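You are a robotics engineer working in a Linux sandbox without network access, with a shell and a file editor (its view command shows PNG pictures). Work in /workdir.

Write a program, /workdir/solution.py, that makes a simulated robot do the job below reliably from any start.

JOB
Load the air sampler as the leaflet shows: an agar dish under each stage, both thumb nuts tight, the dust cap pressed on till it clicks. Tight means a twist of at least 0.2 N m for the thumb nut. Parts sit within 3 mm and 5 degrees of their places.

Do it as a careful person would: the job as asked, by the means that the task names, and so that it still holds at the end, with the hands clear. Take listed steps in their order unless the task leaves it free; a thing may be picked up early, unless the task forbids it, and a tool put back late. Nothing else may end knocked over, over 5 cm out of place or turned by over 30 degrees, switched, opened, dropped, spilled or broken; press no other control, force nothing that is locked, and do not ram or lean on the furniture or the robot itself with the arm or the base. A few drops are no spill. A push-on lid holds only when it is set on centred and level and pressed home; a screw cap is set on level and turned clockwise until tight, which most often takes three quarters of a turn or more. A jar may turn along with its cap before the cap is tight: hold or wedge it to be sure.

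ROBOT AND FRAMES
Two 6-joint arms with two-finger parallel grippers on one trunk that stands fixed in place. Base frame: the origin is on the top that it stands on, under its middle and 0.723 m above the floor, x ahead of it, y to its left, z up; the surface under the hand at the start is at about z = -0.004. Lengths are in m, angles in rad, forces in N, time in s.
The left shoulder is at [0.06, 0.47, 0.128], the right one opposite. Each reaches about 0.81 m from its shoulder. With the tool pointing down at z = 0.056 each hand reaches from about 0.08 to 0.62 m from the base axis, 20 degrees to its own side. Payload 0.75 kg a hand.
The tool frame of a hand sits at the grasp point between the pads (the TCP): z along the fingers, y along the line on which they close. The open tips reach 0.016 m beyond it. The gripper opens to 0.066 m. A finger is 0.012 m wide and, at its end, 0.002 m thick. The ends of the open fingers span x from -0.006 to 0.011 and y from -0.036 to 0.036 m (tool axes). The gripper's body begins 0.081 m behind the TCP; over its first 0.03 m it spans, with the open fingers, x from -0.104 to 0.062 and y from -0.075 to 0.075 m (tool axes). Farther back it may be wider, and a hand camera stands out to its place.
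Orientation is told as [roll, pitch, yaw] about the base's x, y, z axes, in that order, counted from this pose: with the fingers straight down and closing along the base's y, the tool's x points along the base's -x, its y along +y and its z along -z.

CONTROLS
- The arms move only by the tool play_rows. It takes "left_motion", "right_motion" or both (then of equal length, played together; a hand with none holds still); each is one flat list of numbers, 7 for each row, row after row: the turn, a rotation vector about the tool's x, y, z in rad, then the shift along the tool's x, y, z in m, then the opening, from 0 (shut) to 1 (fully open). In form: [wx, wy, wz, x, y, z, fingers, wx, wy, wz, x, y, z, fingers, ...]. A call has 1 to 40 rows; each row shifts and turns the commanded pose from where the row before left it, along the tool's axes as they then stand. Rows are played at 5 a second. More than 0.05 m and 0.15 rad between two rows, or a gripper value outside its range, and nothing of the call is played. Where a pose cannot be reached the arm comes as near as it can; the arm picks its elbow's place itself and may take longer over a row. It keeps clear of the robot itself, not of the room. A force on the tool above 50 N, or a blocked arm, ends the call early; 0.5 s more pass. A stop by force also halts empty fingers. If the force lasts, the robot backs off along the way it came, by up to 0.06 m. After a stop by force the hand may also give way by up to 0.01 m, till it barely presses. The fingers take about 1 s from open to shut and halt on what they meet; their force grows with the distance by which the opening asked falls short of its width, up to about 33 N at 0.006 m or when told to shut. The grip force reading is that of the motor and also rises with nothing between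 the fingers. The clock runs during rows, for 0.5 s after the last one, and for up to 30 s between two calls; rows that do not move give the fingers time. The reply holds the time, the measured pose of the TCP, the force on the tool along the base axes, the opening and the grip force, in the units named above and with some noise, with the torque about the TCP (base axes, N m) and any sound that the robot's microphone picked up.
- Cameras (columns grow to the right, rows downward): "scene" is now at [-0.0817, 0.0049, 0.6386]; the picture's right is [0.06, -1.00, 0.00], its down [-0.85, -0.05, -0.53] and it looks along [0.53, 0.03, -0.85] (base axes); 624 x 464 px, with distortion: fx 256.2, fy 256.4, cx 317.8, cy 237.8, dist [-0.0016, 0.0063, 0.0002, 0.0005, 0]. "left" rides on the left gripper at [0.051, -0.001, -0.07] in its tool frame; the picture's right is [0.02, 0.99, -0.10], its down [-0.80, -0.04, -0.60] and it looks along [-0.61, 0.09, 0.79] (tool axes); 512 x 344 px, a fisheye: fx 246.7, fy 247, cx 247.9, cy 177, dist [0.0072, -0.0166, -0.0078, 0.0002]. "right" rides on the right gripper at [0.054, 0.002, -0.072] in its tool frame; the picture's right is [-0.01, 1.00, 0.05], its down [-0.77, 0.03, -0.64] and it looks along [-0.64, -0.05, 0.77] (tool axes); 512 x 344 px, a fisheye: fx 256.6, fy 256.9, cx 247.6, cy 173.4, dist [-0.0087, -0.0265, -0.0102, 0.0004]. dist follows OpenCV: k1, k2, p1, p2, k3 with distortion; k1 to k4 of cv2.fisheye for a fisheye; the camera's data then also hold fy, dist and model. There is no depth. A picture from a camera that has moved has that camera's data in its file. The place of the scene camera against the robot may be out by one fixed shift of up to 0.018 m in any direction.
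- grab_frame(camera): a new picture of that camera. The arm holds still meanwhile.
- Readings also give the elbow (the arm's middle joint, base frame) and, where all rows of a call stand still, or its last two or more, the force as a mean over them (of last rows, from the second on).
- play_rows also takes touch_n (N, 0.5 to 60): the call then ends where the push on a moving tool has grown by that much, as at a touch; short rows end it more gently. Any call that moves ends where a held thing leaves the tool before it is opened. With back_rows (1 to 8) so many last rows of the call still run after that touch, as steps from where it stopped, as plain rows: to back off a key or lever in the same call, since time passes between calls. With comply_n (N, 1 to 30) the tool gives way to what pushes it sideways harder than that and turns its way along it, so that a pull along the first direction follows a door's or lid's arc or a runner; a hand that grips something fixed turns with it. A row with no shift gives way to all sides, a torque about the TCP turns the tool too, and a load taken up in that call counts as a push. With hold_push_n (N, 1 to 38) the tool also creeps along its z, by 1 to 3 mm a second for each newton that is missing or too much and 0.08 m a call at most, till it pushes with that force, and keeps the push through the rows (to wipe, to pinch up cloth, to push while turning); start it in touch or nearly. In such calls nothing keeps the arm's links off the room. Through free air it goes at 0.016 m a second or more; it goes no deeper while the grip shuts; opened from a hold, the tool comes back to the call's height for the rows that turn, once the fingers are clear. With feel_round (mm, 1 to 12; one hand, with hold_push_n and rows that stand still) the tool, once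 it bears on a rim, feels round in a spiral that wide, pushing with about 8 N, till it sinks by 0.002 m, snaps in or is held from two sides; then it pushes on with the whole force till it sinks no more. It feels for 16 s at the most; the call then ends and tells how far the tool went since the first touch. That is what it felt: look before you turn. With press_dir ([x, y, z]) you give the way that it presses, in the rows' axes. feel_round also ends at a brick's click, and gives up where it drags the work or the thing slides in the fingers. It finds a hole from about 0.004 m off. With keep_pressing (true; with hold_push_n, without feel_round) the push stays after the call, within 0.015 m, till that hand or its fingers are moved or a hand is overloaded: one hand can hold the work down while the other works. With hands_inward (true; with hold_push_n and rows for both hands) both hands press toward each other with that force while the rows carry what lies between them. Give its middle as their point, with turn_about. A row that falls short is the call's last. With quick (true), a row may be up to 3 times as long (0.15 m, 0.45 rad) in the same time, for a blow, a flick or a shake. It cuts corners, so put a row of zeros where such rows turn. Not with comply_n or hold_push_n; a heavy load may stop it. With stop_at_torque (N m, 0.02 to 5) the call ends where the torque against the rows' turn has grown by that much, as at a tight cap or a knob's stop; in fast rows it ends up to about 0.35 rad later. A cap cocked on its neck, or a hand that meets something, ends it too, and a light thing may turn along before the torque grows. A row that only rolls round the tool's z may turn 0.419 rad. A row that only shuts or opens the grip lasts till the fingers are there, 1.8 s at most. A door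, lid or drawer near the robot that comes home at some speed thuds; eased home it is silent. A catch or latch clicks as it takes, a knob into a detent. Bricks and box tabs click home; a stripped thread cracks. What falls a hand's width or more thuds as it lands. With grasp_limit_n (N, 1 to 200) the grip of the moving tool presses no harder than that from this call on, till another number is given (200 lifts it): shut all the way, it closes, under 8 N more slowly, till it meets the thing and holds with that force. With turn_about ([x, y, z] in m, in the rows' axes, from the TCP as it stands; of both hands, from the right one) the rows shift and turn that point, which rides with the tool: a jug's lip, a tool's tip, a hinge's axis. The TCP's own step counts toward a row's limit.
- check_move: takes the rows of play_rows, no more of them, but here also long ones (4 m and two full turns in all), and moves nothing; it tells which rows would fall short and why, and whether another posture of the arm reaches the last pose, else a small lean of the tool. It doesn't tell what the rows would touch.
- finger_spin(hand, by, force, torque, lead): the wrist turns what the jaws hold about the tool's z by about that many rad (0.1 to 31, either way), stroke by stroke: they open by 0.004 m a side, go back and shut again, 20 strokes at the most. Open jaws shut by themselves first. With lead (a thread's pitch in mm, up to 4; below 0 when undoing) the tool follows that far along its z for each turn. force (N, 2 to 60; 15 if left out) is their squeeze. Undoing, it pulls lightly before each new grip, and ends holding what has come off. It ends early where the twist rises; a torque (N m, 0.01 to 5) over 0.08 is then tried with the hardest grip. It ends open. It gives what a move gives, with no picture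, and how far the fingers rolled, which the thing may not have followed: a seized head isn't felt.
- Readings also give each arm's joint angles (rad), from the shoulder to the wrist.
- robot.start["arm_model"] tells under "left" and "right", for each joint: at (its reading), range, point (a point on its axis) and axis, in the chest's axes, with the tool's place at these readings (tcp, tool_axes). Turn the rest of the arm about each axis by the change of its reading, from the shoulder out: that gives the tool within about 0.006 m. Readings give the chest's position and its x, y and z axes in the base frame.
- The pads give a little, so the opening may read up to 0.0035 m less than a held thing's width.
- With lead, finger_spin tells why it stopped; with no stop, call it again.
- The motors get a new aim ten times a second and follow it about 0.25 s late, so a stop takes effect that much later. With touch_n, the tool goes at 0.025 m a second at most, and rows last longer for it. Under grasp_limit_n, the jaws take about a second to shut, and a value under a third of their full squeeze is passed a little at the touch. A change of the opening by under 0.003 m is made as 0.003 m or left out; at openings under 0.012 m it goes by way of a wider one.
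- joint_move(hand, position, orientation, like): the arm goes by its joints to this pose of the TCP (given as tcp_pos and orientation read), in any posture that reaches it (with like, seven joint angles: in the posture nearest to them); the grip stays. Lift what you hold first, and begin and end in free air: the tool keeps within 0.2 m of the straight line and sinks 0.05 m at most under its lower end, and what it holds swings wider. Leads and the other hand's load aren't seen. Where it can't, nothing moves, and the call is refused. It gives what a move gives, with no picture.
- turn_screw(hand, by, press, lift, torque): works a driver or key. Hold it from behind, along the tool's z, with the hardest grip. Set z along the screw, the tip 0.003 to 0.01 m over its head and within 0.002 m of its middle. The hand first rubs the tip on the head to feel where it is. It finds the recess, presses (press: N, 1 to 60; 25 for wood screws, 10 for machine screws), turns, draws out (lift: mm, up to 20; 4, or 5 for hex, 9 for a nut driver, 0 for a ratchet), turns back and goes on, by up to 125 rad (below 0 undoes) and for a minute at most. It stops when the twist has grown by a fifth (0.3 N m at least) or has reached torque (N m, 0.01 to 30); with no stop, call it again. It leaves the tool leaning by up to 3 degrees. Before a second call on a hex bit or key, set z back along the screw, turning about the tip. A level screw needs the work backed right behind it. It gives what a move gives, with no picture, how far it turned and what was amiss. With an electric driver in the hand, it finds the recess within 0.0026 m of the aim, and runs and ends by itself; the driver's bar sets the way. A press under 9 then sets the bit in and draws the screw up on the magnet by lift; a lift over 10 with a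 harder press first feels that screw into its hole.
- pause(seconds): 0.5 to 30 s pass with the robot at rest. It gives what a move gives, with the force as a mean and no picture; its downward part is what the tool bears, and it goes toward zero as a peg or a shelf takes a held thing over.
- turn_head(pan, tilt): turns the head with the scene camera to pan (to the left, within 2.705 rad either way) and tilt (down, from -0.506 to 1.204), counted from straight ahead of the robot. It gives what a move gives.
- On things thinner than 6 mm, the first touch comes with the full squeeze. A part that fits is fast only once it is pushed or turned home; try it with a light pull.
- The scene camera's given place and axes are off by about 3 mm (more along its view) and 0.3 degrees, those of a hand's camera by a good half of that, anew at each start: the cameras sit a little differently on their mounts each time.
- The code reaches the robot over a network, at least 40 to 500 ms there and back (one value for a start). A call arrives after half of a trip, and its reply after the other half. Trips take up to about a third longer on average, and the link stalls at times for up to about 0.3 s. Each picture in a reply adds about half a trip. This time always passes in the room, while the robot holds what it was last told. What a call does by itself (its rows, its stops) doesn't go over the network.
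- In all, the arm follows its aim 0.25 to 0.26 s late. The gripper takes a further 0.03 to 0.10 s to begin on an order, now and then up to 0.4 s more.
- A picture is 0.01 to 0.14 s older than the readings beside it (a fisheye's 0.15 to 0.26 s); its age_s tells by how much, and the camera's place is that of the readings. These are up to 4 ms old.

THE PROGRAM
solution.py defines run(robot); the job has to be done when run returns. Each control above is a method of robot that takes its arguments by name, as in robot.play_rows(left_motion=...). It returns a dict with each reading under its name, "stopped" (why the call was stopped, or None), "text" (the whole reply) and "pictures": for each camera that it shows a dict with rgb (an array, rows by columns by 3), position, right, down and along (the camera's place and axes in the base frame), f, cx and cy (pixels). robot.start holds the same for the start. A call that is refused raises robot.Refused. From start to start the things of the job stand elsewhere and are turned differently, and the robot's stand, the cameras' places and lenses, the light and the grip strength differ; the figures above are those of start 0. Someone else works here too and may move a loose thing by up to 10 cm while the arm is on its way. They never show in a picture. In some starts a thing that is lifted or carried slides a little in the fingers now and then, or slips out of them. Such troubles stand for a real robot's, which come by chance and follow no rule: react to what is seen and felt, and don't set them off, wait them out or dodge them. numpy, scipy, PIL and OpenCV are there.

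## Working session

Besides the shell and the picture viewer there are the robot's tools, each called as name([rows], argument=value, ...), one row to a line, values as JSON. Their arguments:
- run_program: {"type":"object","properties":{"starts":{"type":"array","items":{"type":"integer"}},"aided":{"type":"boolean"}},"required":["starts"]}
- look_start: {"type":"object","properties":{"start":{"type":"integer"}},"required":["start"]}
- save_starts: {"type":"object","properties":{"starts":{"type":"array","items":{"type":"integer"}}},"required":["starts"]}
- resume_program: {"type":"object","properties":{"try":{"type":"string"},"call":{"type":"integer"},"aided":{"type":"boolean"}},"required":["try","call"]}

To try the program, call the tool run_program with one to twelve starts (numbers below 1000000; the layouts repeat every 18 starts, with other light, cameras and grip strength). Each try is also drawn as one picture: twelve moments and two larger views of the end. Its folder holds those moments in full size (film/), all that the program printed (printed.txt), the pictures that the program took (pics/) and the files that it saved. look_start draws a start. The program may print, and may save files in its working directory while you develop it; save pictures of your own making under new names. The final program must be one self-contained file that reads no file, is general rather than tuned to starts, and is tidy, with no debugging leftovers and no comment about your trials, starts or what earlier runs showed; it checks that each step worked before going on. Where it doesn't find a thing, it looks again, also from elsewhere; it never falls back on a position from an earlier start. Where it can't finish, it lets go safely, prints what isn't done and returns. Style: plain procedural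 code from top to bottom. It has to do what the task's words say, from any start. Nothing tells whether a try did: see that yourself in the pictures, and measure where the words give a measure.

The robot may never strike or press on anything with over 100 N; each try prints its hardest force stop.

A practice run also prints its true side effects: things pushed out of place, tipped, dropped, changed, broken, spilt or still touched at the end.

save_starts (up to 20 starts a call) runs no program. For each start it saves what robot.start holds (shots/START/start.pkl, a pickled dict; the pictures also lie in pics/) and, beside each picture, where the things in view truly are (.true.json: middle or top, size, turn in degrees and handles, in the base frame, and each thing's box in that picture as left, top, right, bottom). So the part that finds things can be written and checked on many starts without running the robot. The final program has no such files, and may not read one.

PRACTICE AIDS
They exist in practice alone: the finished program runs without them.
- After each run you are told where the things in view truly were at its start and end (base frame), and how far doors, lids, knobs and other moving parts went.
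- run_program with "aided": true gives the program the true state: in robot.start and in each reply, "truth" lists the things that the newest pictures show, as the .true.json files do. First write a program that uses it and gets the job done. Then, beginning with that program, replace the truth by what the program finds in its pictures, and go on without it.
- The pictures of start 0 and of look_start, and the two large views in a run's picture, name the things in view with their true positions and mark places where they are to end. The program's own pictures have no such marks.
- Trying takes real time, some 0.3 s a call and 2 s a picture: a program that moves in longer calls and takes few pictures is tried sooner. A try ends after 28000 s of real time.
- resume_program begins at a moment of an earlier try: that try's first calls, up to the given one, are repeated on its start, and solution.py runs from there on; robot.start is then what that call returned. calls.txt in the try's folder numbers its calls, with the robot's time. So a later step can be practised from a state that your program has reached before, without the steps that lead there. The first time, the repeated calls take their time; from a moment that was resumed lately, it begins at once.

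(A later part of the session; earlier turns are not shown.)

```bash
cd /workdir && sed -n 330,640p src/6_steps.py
```

```text
        if height < min(2.2 + 0.6 * attempt, 4.5) * MM:
            return
        come_down(arm, raised(goal, entry + 9 * MM) @ inv(held))
    raise Setback(f"the {name_of(part.kind)} does not go onto its seat")


def check_seat(arm, part, seat):
    """See whether a part that was let go lies flat on its seat."""
    found = look(arm, part)[1]
    local = inv(seat_pose(seat)) @ where(part)
    note("seated", found, local[:3, 3] * 1000, np.degrees(lean(local)))
    if not found:
        lose(part, "is not on its seat")
    if local[2, 3] + lean(local) * 25 * MM > 2.8 * MM or norm(local[:2, 3]) > 3 * MM:
        raise Setback(f"the {name_of(part.kind)} sits askew")
    part.seat = seat
    level = aligned(part, pose((seat + local[:3, 3] * [1, 1, 0] / scale()) * MM), local[:3, :3])
    put(part, "sampler", level, spread_of(0.5 * MM, 0.6 * MM, 0.002, 0.005))


def stack(part, plan, seat):
    arm = plan.arm
    insert(part, plan, seat)
    centre(arm, aligned(part, seat_pose(seat), where(part)[:3, :3]), inv(true_tool(arm)) @ where(part), MM)
    let_go(arm, part, "sampler")
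    check_seat(arm, part, seat)


def with_stack(cylinders, seat):
    """The obstacles as they will be once the sampler is loaded up to a seat."""
    solids = [(0, 30, min(seat[2], 165)), (0, 15, min(seat[2] + 27, STUD_TOP))]
    solids += [(y, 15, NUT_DOWN) for y in range(-80, 81, 20) if seat[2] > BAR_SEAT[2]]
    return np.vstack([cylinders] + [np.float32(np.insert(seat_pose((0, y, top))[:3, 3], 2, radius * scale()[0]))
                                    for y, radius, top in solids])


def ease_of_picking(part, cylinders):
    plan = plan_transfer(part, where(part), where(part), cylinders)
    return 0 if part.base in world.arms else plan.merit if plan else -np.inf


def pass_on(part, seat):
    """Set a part down on a free spot from which it can be taken to its seat."""
    cylinders = obstacles(but=[part])
    later = with_stack(cylinders, seat)
    length = 0.085 * (part.kind == "bar")
    shoulders = np.array([arm.shoulder for arm in world.arms.values()])
    shoulders = [shoulders[norm(shoulders - place[:3, 3], axis=1).argmin()] for place in (where(part), seat_pose(seat))]
    spots = [pose([x, y, table_height()], about(2, spin))
             for x, y in product(np.arange(0.1, 0.42, 0.025), np.arange(-0.35, 0.36, 0.025))
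             for spin in np.arange(4 if length else 1) * np.pi / 4]

    def room(spot):
        line = carry(spot, np.linspace([0, -length, 0], [0, length, 0], 7))[:, None, :2]
        gaps = norm(later[:, :2] - line, axis=2) - later[:, 2] - 0.2 * np.minimum(later[:, 3], 0.2)
        return min(gaps.min(), 0.07) - 0.2 * max(0.42, *norm(spot[:3, 3] - shoulders, axis=1))

    options = []
    for spot in sorted(spots, key=room, reverse=True)[:40] if ease_of_picking(part, cylinders) > -np.inf else []:
        onward = len(options) < 4 and plan_transfer(part, spot, seat_pose(seat), later)
        plan = onward and plan_transfer(part, where(part), spot, cylinders)
        if plan:
            options.append((plan.merit + onward.merit + 30 * room(spot), plan, spot))
    if not options:
        raise Setback(f"the {name_of(part.kind)} is out of reach")
    _, plan, spot = max(options, key=lambda option: option[0])

    def place_now():
        return raised(spot, table_height() - spot[2, 3])

    if not load(plan.arm):
        pick_up(part, plan)
    bring_over(part, plan, place_now, 15 * MM)
    goal = aligned(part, raised(place_now(), -4 * MM), where(part)[:3, :3])
    lower(plan.arm, goal, inv(true_tool(plan.arm)) @ where(part))
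    let_go(plan.arm, part, "table")


def fetch(kind, seat):
    """Pick up a loose part of a kind with a hand that can take it to its seat."""
    for passed_on in (False, True):
        loose = sorted(loose_parts(kind), key=lambda part: norm(where(part)[:3, 3] - seat_pose(seat)[:3, 3]))
        if not loose:
            raise Setback(f"no {name_of(kind)} was found")
        eases = []
        for part in loose:
            cylinders = obstacles(but=[part])
            plan = plan_transfer(part, where(part), seat_pose(seat), cylinders)
            eases.append(ease_of_picking(part, cylinders))
            if plan and (passed_on or plan.merit > min(AWKWARD, eases[-1] - 1)):
                pick_up(part, plan)
                return part, plan
            if part.base == "sampler":
                break
        pass_on(loose[np.argmax(eases)], seat)
    raise Setback(f"the {name_of(kind)} cannot be brought to its place")


def make_room():
    """Move away the parts that will be hard to pick up beside the stack when their turn comes."""
    for kind, seat in dict(reversed(world.to_do)).items():
        for part in loose_parts(kind):
            if kind != world.to_do[0][0] and norm((where(part) - where(world.sampler))[:2, 3]) < 0.18:
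                cylinders = obstacles(but=[part])
                later = ease_of_picking(part, with_stack(cylinders, seat))
                note("room", kind, later, ease_of_picking(part, cylinders)) if len(world.to_do) == 17 else 0
                if later < -2.6 and ease_of_picking(part, cylinders) > later + 0.8:
                    pass_on(part, seat)


# ---------------------------------------------------------------------------------------------
# The thumb nuts and the dust cap
# ---------------------------------------------------------------------------------------------

ARC_STEP = 0.12
NUT_START, NUT_DOWN = 199.0, 191.3
TIGHT = 0.2


def plan_strokes(nut):
    """The arm, the pitch and the clockwise arc of the hand that suit a nut best."""
    cylinders, spins, plans = obstacles(but=[nut]), -ARC_STEP * np.arange(105), []
    for arm, pitch in product(world.arms.values(), PITCHES):
        plan = new_plan("nut", arm, pitch)
        low, high = (path_round(nut, plan, spins, height) for height in (0, 0.016))
        truly = np.array([inverse(arm, grasp_pose(plan, where(nut), spin)) for spin in spins])
        free = ((clearance(arm, truly, hand_balls(plan.opening), cylinders)[0] > 3 * MM)
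                & (abs(np.gradient(low, axis=0)).max(1) < 0.35)
                & [slack(pair) > 0.02 for pair in np.stack([low, high], 1)])
        plan.arc = max(np.split(spins, np.flatnonzero(~free)), key=len)[1:]
        plans.append(plan)
    best = max(plans, key=lambda plan: len(plan.arc) * np.exp(-1.5 * abs(plan.pitch)))
    if len(best.arc) < 5:
        raise Setback("there is no room to turn the nut")
    return best


def path_round(nut, plan, spins, heights):
    place = where(nut)
    return np.array([joints_for(plan.arm, raised(grasp_pose(plan, place, spin), height))
                     for spin, height in np.broadcast(spins, heights)])


def thread_left(arm, nut):
    """See how high a nut still is over the bar, in nominal mm."""
    loosen(nut.index[2:3], 1.2 * MM)
    look(arm, nut)
    return world.state[nut.index[2]] / MM - NUT_DOWN


def is_tight(twists):
    """The readings are rough, so they have to pass the mark clearly or often."""
    return np.maximum(np.array(twists) - TIGHT, 0).sum() > 0.2


def tighten(nut):
    """Run a nut down stroke by stroke, and go on in small steps until it resists hard enough."""
    plan = plan_strokes(nut)
    arm, reached, twists = plan.arm, len(plan.arc) // 2, []
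    note("strokes", arm.name, np.degrees(plan.pitch), len(plan.arc))
    arm.grip = plan.opening / FULL_OPENING
    synchronise(arm, arm.aim)
    go_to(arm, raised(grasp_pose(plan, where(nut), plan.arc[reached]), 0.03))
    for _ in range(round(11 * 2 * np.pi / np.ptp(plan.arc))):
        back = [*plan.arc[reached::-1], plan.arc[0]]
        follow(arm, path_round(nut, plan, back, [0.016] * (len(back) - 1) + [0.008]))
        nearly_down = thread_left(arm, nut) < 2.5
        if nearly_down and is_tight(twists):
            break
        twists = twists if nearly_down else []
        lower(arm, raised(grasp_pose(plan, where(nut), plan.arc[0]), MM) @ TIPS, TIPS, stride=5 * MM)
        set_grip(arm, 0, grasp_limit_n=200)
        aims = aims_along(arm, path_round(nut, plan, plan.arc[1:], MM))
        reached, count = 0, 4 if nearly_down else len(aims)
        while reached < len(aims) and not is_tight(twists):
            play(arm, aims[reached:reached + count])
            twists.append(arm.twist)
            reached, count = reached + count, 1 if arm.twist > 0.6 * TIGHT else count
        note("stroke", world.state[nut.index[:3]] / MM, np.array(twists[-20:]), "off", (true_tool(arm) @ TIPS - where(nut))[:3, 3] * 1e3)
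        set_grip(arm, plan.opening)
    glide(arm, raised(true_tool(arm), HOVER))
    if thread_left(arm, nut) > 3:
        raise Setback("the nut has not run down")
    if not is_tight(twists):
        print(f"a nut is down, but the fingers slip on it at about {max(twists, default=0):.2f} N m")


def clicked():
    return "snap" in world.heard or "click" in world.heard


def press_home(cap):
    """Press on the cap with the shut fingertips, harder and harder, until it clicks."""
    plan = plan_transfer(cap, where(cap), where(cap), obstacles(but=[cap]))
    if not plan:
        raise Setback("there is no room to press the cap")
    arm = plan.arm

    def top():
        return pose(where(cap)[:3, 3] + UP * grasp_of("cap").top, tool_turn(plan.spin_to, plan.pitch))

    go_to(arm, raised(top(), 0.02) @ inv(TIPS))
    look(arm, cap)
    set_grip(arm, 0, grasp_limit_n=200)
    come_down(arm, raised(top(), 0.01) @ inv(TIPS))
    centre(arm, top(), TIPS, MM)
    lower(arm, raised(top(), -3 * MM), TIPS)
    for force in (10, 17, 24, 31, 38):
        if not clicked():
            play(arm, [], still=10, hold_push_n=force, press_dir=(-UP @ true_tool(arm)[:3, :3]).tolist())
            note("pressed", force, arm.force, (true_tool(arm) @ TIPS - top())[:3, 3] * 1e3)
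    glide(arm, raised(true_tool(arm), 0.06))
    synchronise(arm, arm.joints)
    set_grip(arm, FULL_OPENING)
    if not clicked():
        raise Setback("the cap has not clicked")


# ---------------------------------------------------------------------------------------------
# The job
# ---------------------------------------------------------------------------------------------

def steps(order):
    """What has to go onto which seat, in nominal mm on the sampler."""
    result = []
    for level, stage in enumerate(order):
        floor = HUB_TOP + level * STAGE_STEP
        result += [("dish", (0, 0, floor + 0.5)), (stage, (0, 0, floor))]
    return result + [("cone", (0, 0, HUB_TOP + 6 * STAGE_STEP)), ("bar", BAR_SEAT), ("nut", (0, POST_Y, NUT_START)),
                     ("nut", (0, -POST_Y, NUT_START)), ("cap", (0, 0, 195.8))]


def do_step(kind, seat):
    part = next((part for part in world.parts if part.seat == seat), None)
    if not part:
        part, plan = fetch(kind, seat)
        stack(part, plan, seat)
    if kind == "nut":
        tighten(part)
    if kind == "cap" and not clicked():
        press_home(part)


def withdraw():
    """After a setback: open the empty hands, draw them up, and set down what is still held."""
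    for arm in world.arms.values():
        if load(arm) and not grips(arm, load(arm)):
            forget(load(arm))
        if not load(arm) and not parked(arm):
            set_grip(arm, arm.opening + 0.012)
        if not parked(arm):
            glide(arm, raised(true_tool(arm), HOVER))
        if load(arm):
            pass_on(load(arm), BAR_SEAT if holds(arm, "bar") else world.to_do[0][1])


def go_on(failures):
    """Do the next step of the job, which has failed so often before."""
    if failures:
        withdraw()
    if world.to_do is None:
        world.to_do = steps(take_stock())
    elif failures:
        look_from_head()
    kind, seat = world.to_do[0]
    if not any(part.seat == seat for part in world.parts) and (failures or not loose_parts(kind)):
        look_closely(kind)
    if failures < 3:
        make_room()
    do_step(kind, seat)
    world.to_do.pop(0)


def work():
    failures = 0
    while world.to_do != [] and failures < 7:
        try:
            go_on(failures)
            failures, world.mistakes = 0, []
        except Setback as setback:
            print("setback:", setback)
            failures += 1
    for _ in range(3):
        try:
            if failures:
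                withdraw()
            for arm in world.arms.values():
                park(arm)
            break
        except Setback as setback:
            print("setback:", setback)
            failures += 1


def run(robot):
    set_up(robot)
    for arm in world.arms.values():
        synchronise(arm, arm.joints)
        follow(arm, [np.concatenate([arm.joints[:1], PARKED[1:5], arm.joints[5:]]), PARKED])
    work()
    if world.to_do is None:
        print("not done: the whole job")
    elif world.to_do:
        print("not done:", ", ".join(name_of(kind) for kind, _ in world.to_do))
    else:
        print("the sampler is loaded")
```

```bash
cd /workdir && cat src/4_find.py; cat src/2_filter.py
```

```text
# ---------------------------------------------------------------------------------------------
# Finding things on the table
# ---------------------------------------------------------------------------------------------

CELL = 2.5 * MM
TABLE_GRID = np.stack(np.meshgrid(np.arange(-0.12, 0.8, CELL), np.arange(-0.8, 0.8, CELL), 0.0,
                                  indexing="ij"), -1)[:, :, 0].astype(np.float32)


def laid_flat(view, image, height):
    """An image as seen from straight above, true to scale at a height over the table."""
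    level = round(height / (4 * MM))
    if level not in view.levels:
        seen = inv(camera_pose(view)) @ pose(UP * (table_height() + level * 4 * MM))
        view.levels[level] = project(view, carry(seen, TABLE_GRID)).astype(np.float32)
    return sample(image, view.levels[level])


def share(image, stencil):
    return cv2.filter2D(image, -1, np.float32(stencil) / stencil.sum())


def unexplained(view):
    """The pixels that show neither a finger nor a known thing."""
    spare = view.free.copy()
    for thing in known_things():
        seen = inv(camera_pose(view)) @ where(thing)
        for solid in SHAPES[thing.kind]:
            points = carry(seen, np.vstack(solid_edges(solid, UP, 4.0))[:, :3] * scale())
            if points[:, 2].min() > 0:
                hull = cv2.convexHull(np.int32(project(view, points).round().clip(-9999, 9999)))
                cv2.fillConvexPoly(spare, hull, 0)
                cv2.polylines(spare, [hull], True, 0, 2)
    return spare


def plan_view(kind, spin):
    """The stencil and the height of each telling paint of a thing, as seen from above."""
    solids = [solid for solid in SHAPES[kind] if solid.paint not in ("rod", "clear")]
    half = int(max(np.hypot(solid.a, solid.b) for solid in solids) * scale()[0] / CELL) + 10
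    cells = np.moveaxis(np.mgrid[-half:half + 1, -half:half + 1, :1], 0, -1).reshape(-1, 3)
    eye = 1e5 * UP
    ways = unit(cells * CELL / scale() @ about(2, spin) - eye)
    hits = np.array([first_hit(solid, eye, ways) for solid in solids]).reshape(-1, 2 * half + 1, 2 * half + 1)
    paints = np.where(np.isfinite(hits.min(0)), np.array([s.paint for s in solids])[hits.argmin(0)], "")
    return [(paint, paints == paint, (eye[2] - hits.min(0)[paints == paint].mean()) * scale()[2])
            for paint in dict.fromkeys(solid.paint for solid in solids) if (paints == paint).sum() > 12]


def candidates(view, kind, count):
    """The poses on the table at which the picture's colours go best with a kind of thing."""
    spare = unexplained(view)
    table = laid_flat(view, likeness(view, "table") * spare, 0)
    ground = laid_flat(view, spare if kind == "bar" else spare * (1 - likeness(view, "black")), 0)
    spins = np.arange(-np.pi / 2, np.pi / 2, np.pi / 24) if SHAPES[kind][0].square else [0.0]
    flats, scores = {}, []
    for spin in spins:
        areas = plan_view(kind, spin)
        gap = cv2.distanceTransform(1 - np.uint8(sum(stencil for _, stencil, _ in areas)), cv2.DIST_L2, 3)
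        around = (gap > 3.5) & (gap < 9)
        score = np.minimum(share(table, around) / (share(ground, around) + 0.05), 1) ** 2
        for paint, stencil, height in areas:
            if paint not in flats:
                flats[paint] = cv2.dilate(laid_flat(view, likeness(view, paint) * spare, height), None)
            score = score * share(flats[paint], stencil)
        scores.append(score)
    best = cv2.GaussianBlur(np.max(scores, axis=0), (0, 0), 0.8)
    rows, columns = np.nonzero((best >= cv2.dilate(best, np.ones((15, 15)))) & (best > 0.05))
    order = np.argsort(-best[rows, columns])[:count]
    return [(best[i, j], pose(TABLE_GRID[i, j], about(2, spins[np.argmax([s[i, j] for s in scores])])))
            for i, j in zip(rows[order], columns[order])]


def hue_of(view, stage):
    ring = carry(where(stage), circle_edge(0, STAGE_STEP, 28, 2)[:, :3] * scale())
    pixels = project(view, carry(inv(camera_pose(view)), ring))[None].round()
    hue, saturation, _ = sample(view.hsv, pixels)[0].T
    weights = sample(likeness(view, stage.kind), pixels)[0] * saturation ** 2 + 1e-9
    return np.average((hue + 180) % 360 - 180, weights=weights)


def search(view, least, fallen=False):
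    """Look all over a picture for the things whose place is not known; fallen ones may lie askew."""
    spread = spread_of(6 * MM, 5 * MM, 0.12, 0.08) if fallen else spread_of(5 * MM, 0.1 * MM, 0.001, 0.06)
    for kind in ["sampler"] + STAGES + ["dish", "bar", "cap", "nut", "cone"]:
        missing = [thing for thing in [world.sampler] + world.parts if thing.kind == kind and not thing.base]
        for score, place in candidates(view, kind, len(missing) + 3) if missing else []:
            mistakes = sum(kind == other and norm(place[:2, 3] - at[:2]) < 0.012 for other, at in world.mistakes)
            if missing and score > least and mistakes < 2:
                put(missing[0], "table", place, spread)
                match = fit(view, missing[0])
                if convincing(match, kind):
                    loosen(missing[0].index[:2], 0.1)
                    believe(match)
                    missing[0].hue = hue_of(view, missing[0]) if kind in ("red", "orange") else None
                    note("found", kind, view.camera, score, match.quality, where(missing[0])[:3, 3] * 1e3, np.degrees(lean(where(missing[0]))))
                    missing.pop(0)
                else:
                    missing[0].base = None
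    # The light shifts all hues alike, so red and orange are told apart by comparing the two.
    alike = sorted((part for part in world.parts if part.hue is not None), key=lambda part: part.hue)
    if len(alike) == 2:
        for part, kind in zip(alike, ("red", "orange")):
            part.kind, part.hue = kind, None


def find_leaflet(view):
    """The corners of the leaflet, clockwise from top left: a pale rectangle that stands on the table."""
    camera, sheets = camera_pose(view), []
    paleness = view.hsv[..., 2] * (1 - view.hsv[..., 1]) ** 2
    for least in np.arange(0.6, 1.3, 0.05):
        for contour in cv2.findContours(np.uint8(paleness > least), cv2.RETR_EXTERNAL, cv2.CHAIN_APPROX_NONE)[0]:
            if cv2.contourArea(contour) > 5000:
                filled = cv2.drawContours(np.uint8(0 * paleness), [contour], 0, 1, -1)
                inside = np.argwhere(cv2.morphologyEx(filled, cv2.MORPH_OPEN, np.ones((7, 7))))[:, ::-1]
                pixels = inside[(inside @ [[-1, 1, 1, -1], [-1, -1, 1, 1]]).argmax(0)]
                ways = rays(view, pixels) @ camera[:3, :3].T
                ways[:3] *= (np.linalg.pinv(ways[:3].T * [1, -1, 1]) @ ways[3])[:, None]
                corners = camera[:3, 3] + ways * (table_height() - camera[2, 3]) / ways[2:, 2].mean()
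                across, upward = corners[2] - corners[3], corners[0] - corners[3]
                flaw = (abs(unit(across)[2]) + abs(unit(across) @ unit(upward))
                        + abs(cv2.contourArea(pixels) / len(inside) - 1))
                if flaw < 0.2 and 0.3 < norm(across) < 0.6 and unit(upward)[2] > 0.6:
                    sheets.append((flaw - np.log(len(inside)), corners))
    return min(sheets, key=lambda sheet: sheet[0], default=[None])[-1]


def on_leaflet(across, down):
    """A grid of points on the leaflet, at these fractions of its width and height."""
    top_left, top_right, _, foot_left = world.leaflet
    return top_left + across[:, None] * (top_right - top_left) + down[:, None, None] * (foot_left - top_left)


def read_leaflet(view):
    """The stages from the bottom up, by the hue of the one that each of panels 2 to 7 adds."""
    def colours(across, down):
        pixels = project(view, carry(inv(camera_pose(view)), on_leaflet(across, down)))
        return np.float32(sample(view.lens["rgb"], pixels)).reshape(-1, 3)

    span = np.linspace(-0.05, 0.05, 15)
    paper = np.percentile(colours(0.5 + 9 * span, 0.5 + 9 * span), 70, axis=0)
    hues = []
    for row, column in (divmod(panel, 5) for panel in range(1, 7)):
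        patch = colours(0.114 + 0.193 * column + span, 0.26 + 0.29 * row + span) / paper
        tint = np.average(patch, axis=0, weights=(np.ptp(patch, axis=1) / (patch.max(1) + 0.1)) ** 4 + 1e-9)
        hues.append((cv2.cvtColor(np.float32([[tint]]), cv2.COLOR_RGB2HSV)[0, 0, 0] + 45) % 360)
    return [STAGES[sum(other > hue for other in hues)] for hue in hues]


def clear_pixels(view):
    """The pixels that show the bare table or a known thing, and all those that the table spans."""
    smooth = cv2.GaussianBlur(view.colours, (0, 0), 1.2)
    edgy = norm(cv2.morphologyEx(smooth, cv2.MORPH_GRADIENT, np.ones((3, 3))), axis=2) > 0.04 * smooth[..., 0]
    known = cv2.dilate(view.free - unexplained(view), np.ones((9, 9))) > 0
    plain = cv2.erode(np.uint8((likeness(view, "table") > 0.3) & ~edgy | known & (view.camera == "scene")), None)
    _, regions, stats, _ = cv2.connectedComponentsWithStats(plain, connectivity=4)
    bare = np.uint8(regions == 1 + np.argmax([*stats[1:, cv2.CC_STAT_AREA], 0]))
    table = 0 * bare
    if view.camera == "scene":
        table = cv2.erode(cv2.fillConvexPoly(table, cv2.convexHull(cv2.findNonZero(bare)), 1), np.ones((5, 5)))
        sheet = np.int32(project(view, carry(inv(camera_pose(view)), world.leaflet)))
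        cv2.polylines(cv2.fillConvexPoly(bare, sheet, 1), [sheet], True, 1, 9)
    return cv2.erode(cv2.dilate(bare, np.ones((9, 9))), np.ones((5, 5))) * view.free, table


def carve(view, points):
    """Keep those points of the clutter that a picture does not show to be empty air."""
    pixels = project(view, carry(inv(camera_pose(view)), points))
    columns, rows = np.int32(pixels.round()).clip(0, np.array(view.free.shape[::-1]) - 1).T
    return points[clear_pixels(view)[0][rows, columns] < 0.5]


def find_clutter(view):
    """Points that fill whatever else stands on the table, and some of the room behind it."""
    clear, table = clear_pixels(view)
    grid = TABLE_GRID[::6, ::6]
    feet, heights = grid.reshape(-1, 3) + UP * table_height(), np.arange(0, 0.33, 0.01)
    points = feet[:, None] + heights[:, None] * UP
    camera = camera_pose(view)
    columns = project(view, carry(inv(camera), points))
    tops = 0.01 * np.cumprod(sample(clear, columns) < 0.5, axis=1).sum(1)
    nearer = project(view, carry(inv(camera), feet + 0.105 * unit((camera[:3, 3] - feet) * [1, 1, 0])))
    robot = cv2.dilate(likeness(view, "black"), np.ones((9, 9)))
    stands = ((tops > 0.085) & (sample(table, columns)[:, 0] > 0) & (sample(clear, nearer[None])[0] > 0.5)
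              & ((sample(robot, columns)[:, :6].mean(1) < 0.5) | (feet[:, 0] > 0.24))
              & (norm(feet[:, :2], axis=1) > 0.1))
    with_overhang = cv2.dilate((tops * stands).reshape(grid.shape[:2]), None).reshape(-1, 1)
    return carve(view, points[heights < with_overhang - 0.005])


def keep_clear_of(clutter):
    """Cover the leaflet and the points of the clutter with upright cylinders (x, y, radius, top)."""
    sheet = on_leaflet(np.linspace(0, 1, 22), np.linspace(0, 1, 20)).reshape(-1, 3)
    tops = {(x, y): z for x, y, z in sorted(clutter.tolist())}
    world.clutter = ([(x + 0.01, y, 0.016, z) for x, y, z in sheet]
                     + [(x, y, 0.007, z) for (x, y), z in tops.items() if z > 0.05])


# ---------------------------------------------------------------------------------------------
# The estimate: one state vector (world.state) with its covariance (world.doubt)
# ---------------------------------------------------------------------------------------------

def unknowns(spread):
    """Add unknowns with these standard deviations to the state and return their indices."""
    index = len(world.state) + np.arange(len(spread))
    world.state = np.pad(world.state, (0, len(spread)))
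    world.doubt = np.pad(world.doubt, (0, len(spread)))
    loosen(index, spread)
    return index


def loosen(index, spread):
    world.doubt[index, index] += np.square(spread)


def spread_of(across, height, tilt, spin):
    return np.array([across, across, height, tilt, tilt, spin])


def new_thing(kind):
    return SimpleNamespace(kind=kind, base=None, seat=None, hue=None, last_place=None, turn=np.eye(3),
                           index=unknowns(np.zeros(6)))


def put(thing, base, local, spread):
    """Start a thing's estimate anew: at a local pose on the table, on the sampler or in a hand."""
    thing.base, thing.turn = base, local[:3, :3].copy()
    world.state[thing.index] = np.concatenate([local[:3, 3], np.zeros(3)])
    world.doubt[thing.index, :] = world.doubt[:, thing.index] = 0
    loosen(thing.index, spread)


def forget(part):
    part.last_place, part.base, part.seat = where(part)[:3, 3], None, None


def scale():
    """Metres per nominal mm along a thing's x, y and z."""
    return MM * np.exp(world.state[world.size][[0, 0, 1]])


def table_height():
    return world.state[world.table[0]]


def true_tool(arm, joints=None):
    """Where the tool truly is when the motors read these angles."""
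    joints = arm.joints if joints is None else joints
    state = world.state
    bent = joints + state[arm.offsets] + state[arm.sag] * weight_torques(arm, joints)
    return pose(state[arm.footing]) @ forward(arm, bent) @ from_vector(state[arm.wobble])


def joints_for(arm, tool):
    """What the motors read when the tool truly has this pose."""
    joints = wanted = inverse(arm, pose(-world.state[arm.footing]) @ tool
                              @ inv(from_vector(world.state[arm.wobble])))
    for _ in range(3):
        joints = wanted - world.state[arm.offsets] - world.state[arm.sag] * weight_torques(arm, joints)
    return joints


def where(thing):
    vector = world.state[thing.index]
    local = displaced(pose(turn=thing.turn), vector)
    if thing.base == "table":
        return raised(local, table_height())
    if thing.base == "sampler":
        return where(world.sampler) @ pose(vector[:3] * scale() / MM, local[:3, :3])
    return true_tool(world.arms[thing.base]) @ local


def camera_pose(view):
    if view.camera == "scene":
        return (pose(world.state[world.head_shift]) @ view.given
                @ from_vector(world.state[world.head_mount]))
    arm = world.arms[view.camera]
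    return true_tool(arm, view.joints) @ arm.bracket @ from_vector(world.state[arm.mount])


def let_wobble(arm):
    """The part of an arm's error that its model lacks is forgotten as the arm moves on."""
    kept = np.exp(-norm(arm.joints - arm.last_seen_at) / 0.8 - 0.01)
    world.state[arm.wobble] *= kept
    world.doubt[arm.wobble, :] *= kept
    world.doubt[:, arm.wobble] *= kept
    loosen(arm.wobble, np.sqrt(1 - kept ** 2) * spread_of(0.8 * MM, 0.8 * MM, 0.003, 0.003))
    arm.last_seen_at = arm.joints


def expectation(view, thing):
    """A thing's pose before the camera, and how that pose and its size depend on the state."""
    camera, place = camera_pose(view), where(thing)
    seen = inv(camera) @ place
    slopes = np.zeros((8, len(world.state)))
    slopes[[6, 7], world.size] = thing.kind != "fingers", thing.kind in ("sampler", "cone")
    of_camera = world.errors[view.camera]
    of_thing = np.concatenate([thing.index, world.errors[thing.base]])
    for i in np.union1d(of_camera, of_thing):
        world.state[i] += 1e-6
        moved = (inv(camera_pose(view) if i in of_camera else camera)
                 @ (where(thing) if i in of_thing else place))
        world.state[i] -= 1e-6
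        turn = moved[:3, :3] @ seen[:3, :3].T
        slopes[:6, i] = np.concatenate([(moved - seen)[:3, 3], turn[[2, 0, 1], [1, 2, 0]]]) / 1e-6
    return seen, slopes


def believe(match):
    """The Kalman step for a fitted outline."""
    cross = world.doubt @ match.slopes.T
    weight = inv(np.eye(8) + match.information @ (match.slopes @ cross + match.floor))
    world.state += cross @ weight @ match.pull
    gain = weight @ match.information
    world.doubt -= cross @ (gain + gain.T) @ cross.T / 2


def set_up(robot):
    start = robot.start
    vars(world).clear()
    world.robot, world.state, world.doubt = robot, np.zeros(0), np.zeros((0, 0))
    world.random = np.random.default_rng(0)
    world.table, world.size = unknowns([0.008]), unknowns([0.07, 0.07])
    world.head_shift = unknowns([0.008] * 3)
    world.head_mount = unknowns(spread_of(0.002, 0.004, 0.005, 0.005))
    world.sampler = new_thing("sampler")
    world.parts = [new_thing(kind) for kind in ["dish"] * 6 + STAGES + ["bar", "cap", "nut", "nut", "cone"]]
    world.fingers = new_thing("fingers")
    world.clutter, world.mistakes, world.to_do, world.heard = [], [], None, ""
    world.errors = {"scene": np.concatenate([world.head_shift, world.head_mount]), "table": world.table,
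                    "sampler": np.concatenate([world.table, world.size, world.sampler.index])}
    world.arms = {}
    for name, side in (("left", -1), ("right", 1)):
        arm = SimpleNamespace(
            name=name, side=side, shoulder=np.array([0.06, -0.47 * side, 0.128]), grip=1.0, way=np.zeros(6),
            offsets=unknowns([0.012, 0.015, 0.02, 0.035, 0.035, 0.035]),
            sag=unknowns([1e-5, 0.002, 0.004, 0.008, 0.008, 1e-5]), footing=unknowns([0.003] * 3),
            wobble=unknowns(spread_of(0.8 * MM, 0.8 * MM, 0.003, 0.003)),
            mount=unknowns(spread_of(MM, 2.2 * MM, 0.002, 0.0025)))
        world.arms[name] = arm
        world.errors[name] = np.arange(arm.offsets[0], arm.mount[-1] + 1)
    take_readings(start)
    for arm in world.arms.values():
        arm.bracket = inv(forward(arm, arm.joints)) @ given_pose(start["pictures"][arm.name])
        arm.last_seen_at = arm.aim = arm.joints


def take_readings(reply):
    for name, arm in world.arms.items():
        turn = Rotation.from_euler("xyz", reply[name + "_orientation"]).as_matrix() @ FINGERS_DOWN
        arm.joints = inverse(arm, pose(reply[name + "_tcp_pos"], turn))
        arm.posture, arm.opening = reply[name + "_joint angles"], reply[name + "_opening"]
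        arm.force, arm.twist = reply[name + "_contact_force"], -turn[:, 2] @ reply[name + "_wrist_torque"]
    world.heard += str(reply.get("heard", ""))
    return reply
```

```bash
cd /workdir && cat src/3_vision.py
```

```text
# ---------------------------------------------------------------------------------------------
# Pictures: cameras, ray casting and the fit of a thing's outline
# ---------------------------------------------------------------------------------------------

# From RGB to brightness (given less weight, for the shading) and two colour differences.
OPPONENT = np.array([[0.3, 0.3, 0.3], [0.707, -0.707, 0.0], [0.408, 0.408, -0.816]], np.float32)


def given_pose(picture):
    left, _, right = np.linalg.svd(np.array([picture["right"], picture["down"], picture["along"]]).T)
    return pose(picture["position"], left @ right)


def distort(lens, flat):
    """Apply the lens to ideal picture coordinates (for a fisheye, angles off its axis)."""
    k = lens["dist"]
    r2 = np.minimum((flat ** 2).sum(-1, keepdims=True), 2.0 if lens["model"] == "fisheye" else 4.0)
    if lens["model"] == "fisheye":
        return flat * (1 + r2 * (k[0] + r2 * (k[1] + r2 * (k[2] + r2 * k[3]))))
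    skew = np.array([k[3], k[2]])
    return flat * (1 + r2 * (k[0] + r2 * (k[1] + r2 * k[4])) + 2 * flat @ skew[:, None]) + r2 * skew


def project(view, points):
    """Pixels of points that are given in the camera's frame."""
    flat = points[..., :2] / np.maximum(points[..., 2:], 1e-3)
    if view.lens["model"] == "fisheye":
        off_axis = norm(points[..., :2], axis=-1, keepdims=True)
        flat = unit(points[..., :2]) * np.arctan2(off_axis, points[..., 2:])
    return distort(view.lens, flat) * view.focal + view.centre


def rays(view, pixels):
    flat = wanted = (pixels - view.centre) / view.focal
    for _ in range(10):
        flat = flat + wanted - distort(view.lens, flat)
    if view.lens["model"] == "fisheye":
        angle = norm(flat, axis=-1, keepdims=True)
        return np.concatenate([unit(flat) * np.sin(angle), np.cos(angle)], -1)
    return unit(np.concatenate([flat, np.ones_like(flat[..., :1])], -1))


def sample(image, pixels):
    return cv2.remap(image, pixels.astype(np.float32), None, cv2.INTER_LINEAR)


def finger_points(corners, side, opening):
    return (corners * MM + [0, opening / 2, 0]) * [1, side, 1]


def make_view(camera, picture):
    rgb = np.asarray(picture["rgb"], np.float32)
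    view = SimpleNamespace(camera=camera, lens=picture, given=given_pose(picture), colours=rgb @ OPPONENT.T,
                           focal=np.array([picture["f"], picture["fy"]]),
                           centre=np.array([picture["cx"], picture["cy"]]), levels={})
    hue, saturation, value = cv2.split(cv2.cvtColor(cv2.GaussianBlur(rgb, (0, 0), 0.6), cv2.COLOR_RGB2HSV))
    bluish = (abs(hue - 205) < 22) & (value > 90) & (saturation * value > 22) & (saturation < 0.58)
    table = [np.median(plane[bluish]) for plane in (hue, saturation, value)] if bluish.sum() > 500 else [205, 0.3, 180]
    view.hsv = np.dstack([np.interp(hue, [0, 160, table[0], 235, 360], [0, 160, 205, 235, 360]),
                          np.interp(saturation, [0, table[1], 0.65, 1], [0, 0.3, 0.65, 1]),
                          value / table[2]]).astype(np.float32)
    tints = np.reshape(list(PAINTS.values()), (1, -1, 3, 2)).mean(-1) * [1, 1, table[2]]
    view.tints = cv2.cvtColor(np.float32(np.where(tints < 0, tints + 360, tints)), cv2.COLOR_HSV2RGB)[0] @ OPPONENT.T
    view.frame = np.zeros(rgb.shape[:2], np.float32)
    cv2.fillConvexPoly(view.frame, cv2.convexHull(cv2.findNonZero(np.uint8(value > 30))), 1)
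    view.frame = cv2.erode(view.frame, np.ones((9, 9)), borderValue=0)
    view.free = view.frame.copy()
    if camera != "scene":
        arm = world.arms[camera]
        view.joints = arm.joints = inverse(arm, view.given @ inv(arm.bracket))
        corners = np.vstack([FINGER_OUTLINE, FINGER_ROOT, FINGER_OUTLINE[:1]])
        rim = np.linspace(corners[:-1], corners[1:], 8, axis=1).reshape(-1, 3)
        for side in (-1, 1):
            points = carry(inv(camera_pose(view)) @ true_tool(arm), finger_points(rim, side, arm.opening))
            pixels = np.int32(project(view, points).round())
            cv2.fillPoly(view.free, [pixels], 0)
            cv2.polylines(view.free, [pixels], True, 0, 9)
    for arm in world.arms.values():
        let_wobble(arm)
    loosen(world.size, [0.0004, 0.0008])
    return view


def likeness(view, paint):
    """How well each pixel goes with a paint, from 0 to 1."""
    if paint == "hole":
        return np.clip(cv2.morphologyEx(view.hsv[..., 2], cv2.MORPH_BLACKHAT, np.ones((15, 15))) / 0.3, 0, 1)
    low, high = np.reshape(PAINTS[paint], (3, 2)).T
    off = view.hsv - (low + high) / 2
    off[..., 0] = (off[..., 0] + 180) % 360 - 180
    beyond = (abs(off) - (high - low) / 2) / [5, 0.08, 0.1]
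    return np.clip(1 - beyond, 0, 1).prod(-1).astype(np.float32)


def through_round(eye, ways, radius, flare=0.0):
    """Where rays enter and leave an endless upright cylinder or cone (radius at the eye's height)."""
    growth = flare * ways[:, 2]
    a = (ways[:, :2] ** 2).sum(1) - growth ** 2 + 1e-12
    b = ways[:, :2] @ eye[:2] - radius * growth
    square = b * b - a * (eye[:2] @ eye[:2] - radius ** 2)
    root = np.sqrt(np.maximum(square, 0))
    enter = np.where((a < 0) & (growth < 0), -np.inf, (-b - root) / a)
    leave = np.where((a < 0) & (growth > 0), np.inf, (-b + root) / a)
    return np.where(square > 0, enter, np.inf), leave


def first_hit(solid, eye, ways):
    eye = eye - [0, solid.y, 0]
    corners = np.array([[-solid.a, -solid.b, solid.foot], [solid.a, solid.b, solid.top]])
    near, far = np.sort((corners[:, None] - eye) / (ways + 1e-12), axis=0)
    if solid.square:
        enter, leave = near.max(1), far.min(1)
    else:
        flare = (solid.b - solid.a) / (solid.top - solid.foot)
        enter, leave = through_round(eye, ways, solid.a + flare * (eye[2] - solid.foot), flare)
        enter, leave = np.maximum(enter, near[:, 2]), np.minimum(leave, far[:, 2])
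    for y, radius in solid.bores:
        into, out = through_round(eye - [0, y, 0], ways, radius)
        enter = np.where((into < enter) & (enter < out), out, enter)
    return np.where((enter > 0) & (enter < leave), enter, np.inf)


def known_things():
    return [thing for thing in [world.sampler] + world.parts if thing.base]


def cast(view, pixels, things):
    """The distance and the paint that these things would show at the pixels."""
    camera = camera_pose(view)
    ways = rays(view, pixels.reshape(-1, 2)) @ camera[:3, :3].T
    depth, paint = np.full(len(ways), np.inf), np.full(len(ways), PAINT["table"])
    for thing in things:
        place = where(thing)
        eye, local = (camera[:3, 3] - place[:3, 3]) @ place[:3, :3] / scale(), ways @ place[:3, :3] / scale()
        extent = max(np.hypot(abs(s.y) + np.hypot(s.a, s.b), s.top) for s in SHAPES[thing.kind])
        if eye @ eye - ((unit(local) @ eye) ** 2).max(initial=0) < extent ** 2:
            for solid in SHAPES[thing.kind]:
                hit = first_hit(solid, eye, local)
                paint[hit < depth] = PAINT[solid.paint]
                depth = np.minimum(depth, hit)
    return depth.reshape(pixels.shape[:-1]), paint.reshape(pixels.shape[:-1])


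def line_edge(start, end, spacing):
    """An edge is given as rows of a point and the edge's direction there."""
    count = int(np.clip(norm(end - start) / spacing, 0, 24))
    points = start + np.outer((np.arange(count) + 0.5) / max(count, 1), end - start)
    return np.hstack([points, np.tile(unit(end - start), (count, 1))])


def circle_edge(y, z, radius, spacing):
    count = int(np.clip(2 * np.pi * radius / spacing, 10, 90))
    turns = about(2, np.arange(count) * 2 * np.pi / count)
    return np.hstack([radius * turns[:, :, 0] + [0, y, z], turns[:, :, 1]])


def solid_edges(solid, eye, spacing):
    levels = [(solid.top, solid.b), (solid.foot, solid.a)][:2 if solid.top - solid.foot > 1 else 1]
    edges = [circle_edge(solid.y + y, z, radius, spacing) for y, radius in solid.bores for z, _ in levels]
    if solid.square:
        corners = np.array([[1, 1, 0], [1, -1, 0], [-1, -1, 0], [-1, 1, 0]]) * [solid.a, solid.b, 0.0]
        for corner, following in zip(corners, np.roll(corners, 1, axis=0)):
            edges += [line_edge(corner + UP * z, following + UP * z, spacing) for z, _ in levels]
            edges.append(line_edge(corner + UP * solid.foot, corner + UP * solid.top, spacing))
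        return edges
    edges += [circle_edge(solid.y, z, radius, spacing) for z, radius in levels]
    eye = eye - [0, solid.y, 0]
    at_eye = solid.a + (solid.b - solid.a) * (eye[2] - solid.foot) / (solid.top - solid.foot)
    if abs(at_eye) < norm(eye[:2]):
        for side in (-1, 1):
            out = about(2, heading(eye) + side * np.arccos(at_eye / norm(eye[:2])))[:, 0]
            edges.append(line_edge(out * solid.a + [0, solid.y, solid.foot],
                                   out * solid.b + [0, solid.y, solid.top], spacing))
    return edges


def normals_of(view, seen, edges):
    pixels = project(view, carry(seen, edges[:, :3]))
    along = unit(project(view, carry(seen, edges[:, :3] + 1e-5 * unit(edges[:, 3:]))) - pixels)
    return pixels, along[:, ::-1] * [1, -1]


def outline(view, thing, seen):
    """The thing's edges that are in sight and part two paints, and the colour step across each."""
    if thing.kind == "fingers":
        edges = []
        for side in (-1, 1):
            corners = finger_points(FINGER_OUTLINE, side, world.arms[view.camera].opening)[::side]
            edges += [line_edge(a, b, 1.2 * MM) for a, b in zip(corners[:-1], corners[1:])]
        edges = np.vstack(edges)
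        edges = edges[sample(view.frame, normals_of(view, seen, edges)[0][None])[0] > 0.99]
        return edges, np.tile([60.0, 0, 0], (len(edges), 1))
    eye = inv(seen)[:3, 3] / scale()
    edges = []
    for solid in SHAPES[thing.kind]:
        edges += solid_edges(solid, eye, 3 * norm(eye - [0, solid.y, solid.top]) / view.focal[0])
    edges = np.vstack(edges) * np.tile(scale(), 2)
    pixels, normals = normals_of(view, seen, edges)
    depth, paint = cast(view, pixels + np.multiply.outer([0, -0.5, 0.5], normals), known_things())
    shown = ((depth[0] > norm(carry(seen, edges[:, :3]), axis=1) - MM) & (paint[1] != paint[2])
             & (sample(view.free, pixels[None])[0] > 0.99))
    if thing.kind == "dish":
        shown &= (paint[1:] == PAINT["agar"]).any(0)
    return edges[shown], (view.tints[paint[2]] - view.tints[paint[1]])[shown]


def likely_shifts(view, pixels, normals, steps, doubt):
    """Scores and shifts in the picture, within the doubt, at which the outline meets most edges."""
    reach = int(np.clip(3.5 * np.sqrt(np.linalg.eigvalsh(doubt)[-1]), 2, 60))
    stride = 1 + reach // 25
    axis = np.arange(-reach, reach + 1, stride)
    shifts = np.stack(np.meshgrid(axis, axis), -1)
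    score = np.zeros(shifts.shape[:2], np.float32)
    some = slice(None, None, 1 + len(pixels) // 120)
    for pixel, normal, step in zip(pixels[some], normals[some], steps[some]):
        across = (0.5 + stride) * normal
        rise = sample(view.colours, pixel + across + shifts) - sample(view.colours, pixel - across + shifts)
        score += np.clip(rise @ unit(step) / (0.5 * norm(step) + 5), -0.3, 1) / len(pixels[some])
    score -= 0.01 * (shifts @ inv(doubt + np.eye(2)) * shifts).sum(-1)
    peaks = (score >= cv2.dilate(score, np.ones((5, 5)))) & (score >= score.max() - 0.15)
    return zip(score[peaks], shifts[peaks])


def first_guesses(view, seen, edges, steps, prior):
    """Where to begin the fit: a search over shifts and over the most doubtful change of shape."""
    pixels, normals = normals_of(view, seen, edges)
    slopes = pixel_slopes(view, seen, edges)
    drift, across = slopes.mean(0), (slopes * normals[..., None]).sum(1)
    doubt = drift @ prior @ drift.T
    by_shift = prior @ drift.T @ inv(doubt + 0.3 * np.eye(2))
    coupled = across @ (prior - by_shift @ drift @ prior)
    spreads = np.sqrt(abs((coupled * across).sum(1)))
    count = int(min(spreads.max() / 1.8, 5))
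    guesses = []
    for multiple in np.arange(-count, count + 1) * 2.5 / (count + 0.5):
        change = multiple * coupled[spreads.argmax()] / spreads.max()
        for score, shift in likely_shifts(view, pixels + slopes @ change, normals, steps, doubt):
            guesses.append((score - 0.003 * multiple ** 2, change + by_shift @ shift))
    guesses.sort(key=lambda guess: -guess[0])
    return [change for score, change in guesses[:3] if score > guesses[0][0] - 0.15]


def nearest_edges(view, pixels, normals, steps, reach):
    """For each outline point, the distance along its normal to a like edge, and its clearness."""
    offsets = np.arange(-reach - 1.5, reach + 1.6, 0.5)
    line = pixels[:, None] + offsets[:, None] * normals[:, None]
    along = normals[:, None, ::-1] * [1, -1]
    profile = sum(sample(view.colours, line + k * along) for k in (-1, 0, 1)) / 3
    profile = (profile * unit(steps)[:, None]).sum(-1)
    rise = (profile[:, 4:] + profile[:, 3:-1] - profile[:, 1:-3] - profile[:, :-4]) / 3
    offsets, before, here, after = offsets[3:-3], rise[:, :-2], rise[:, 1:-1], rise[:, 2:]
    peaks = np.maximum(here, 0) * (here >= before) * (here > after)
    best = np.arange(len(pixels)), (peaks * np.exp(-(offsets / reach) ** 2)).argmax(1)
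    fine = (after - before)[best] / np.maximum((2 * here - before - after)[best], 1e-6) / 4
    clearness = np.clip((peaks[best] - 1.5) / (0.08 * norm(steps, axis=1) + 1.5), 0, 1)
    return offsets[best[1]] + np.clip(fine, -0.5, 0.5), clearness


def pixel_slopes(view, seen, edges):
    """How the edges' pixels move with the thing's shift, turn, width and height."""
    points = carry(seen, edges[:, :3])
    moves = [np.tile(axis, (len(edges), 1)) for axis in np.eye(3)]
    moves += [np.cross(axis, points - seen[:3, 3]) for axis in np.eye(3)]
    moves += [edges[:, :3] * grown @ seen[:3, :3].T for grown in ([1, 1, 0], [0, 0, 1])]
    return np.moveaxis(project(view, points + 1e-6 * np.array(moves)) - project(view, points), 0, -1) / 1e-6


def refine(view, seen, edges, steps, prior, change):
    """Pull the outline onto the picture's edges by robust least squares."""
    firmness = inv(prior)
    for reach in (6, 4, 3, 2, 2):
        now, grown = displaced(seen, change), edges * np.exp(change[[6, 6, 7, 6, 6, 7]])
        pixels, normals = normals_of(view, now, grown)
        slopes = (pixel_slopes(view, now, grown) * normals[..., None]).sum(1)
        offsets, clearness = nearest_edges(view, pixels, normals, steps, reach)
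        step = np.zeros(8)
        for tolerance in np.geomspace(reach, 0.4 * reach, 5):
            weights = clearness / (1 + ((offsets - slopes @ step) / tolerance) ** 2) ** 2
            information = slopes.T @ (slopes * weights[:, None]) * min(3, 150 / len(edges))
            pull = slopes.T @ (weights * offsets) * min(3, 150 / len(edges))
            step = solve(information + firmness, pull - firmness @ change)
        change = change + step
    quality = np.mean(clearness * (abs(offsets - slopes @ step) < 1))
    return SimpleNamespace(change=change, prior=prior, information=information, quality=quality,
                           pull=(information + firmness) @ change,
                           surprise=np.sqrt(change @ firmness @ change), pixels=pixels)


def fit(view, thing):
    """Fit a thing's outline near its expected place; None if too little of it is in sight."""
    seen = inv(camera_pose(view)) @ where(thing)
    edges, steps = outline(view, thing, seen)
    if len(edges) < 10:
        return None
    seen, slopes = expectation(view, thing)
    pixels = project(view, carry(seen, edges[:, :3]))
    middle = carry(seen, edges[:, :3]).mean(0)
    blur = 0.2 / norm(pixels.std(0)) + 5 / norm(pixels.std(0)) ** 2
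    floor = np.diag(np.square([0.001 * norm(middle)] * 3 + [min(2 * blur, 0.1)] * 3 + [min(blur, 0.12), min(3 * blur, 0.15)]))
    floor *= 0.01 if thing.kind == "fingers" else 1
    prior = floor + slopes @ world.doubt @ slopes.T
    matches = []
    for change in first_guesses(view, seen, edges, steps, prior):
        match = refine(view, seen, edges, steps, prior, change)
        if abs(match.pixels - pixels).max() > 2.5:
            anew = outline_after(view, thing, slopes, match)
            match = refine(view, seen, *anew, prior, match.change) if len(anew[0]) >= 10 else match
        match.slopes, match.floor = slopes, floor
        matches.append(match)
    return max(matches, key=lambda match: match.quality - 0.005 * match.surprise ** 2)


def outline_after(view, thing, slopes, match):
    """The outline as it would be if the match were believed, at the present size."""
    state, size = world.state, scale()
    world.state = state + world.doubt @ slopes.T @ solve(match.prior, match.change)
    edges, steps = outline(view, thing, inv(camera_pose(view)) @ where(thing))
    if thing.kind != "fingers":
        edges = edges * np.tile(size / scale(), 2)
    world.state = state
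    return edges, steps


def convincing(match, kind):
    least = {"cone": 0.3, "sampler": 0.45}.get(kind, 0.6)
    return bool(match and match.quality > least and match.surprise < 5.5)


def measure(view, thing):
    """Update the estimate from a thing's outline: True if seen, False if missing, None if hidden."""
    match = fit(view, thing)
    if convincing(match, thing.kind):
        believe(match)
    return match and convincing(match, thing.kind)
```

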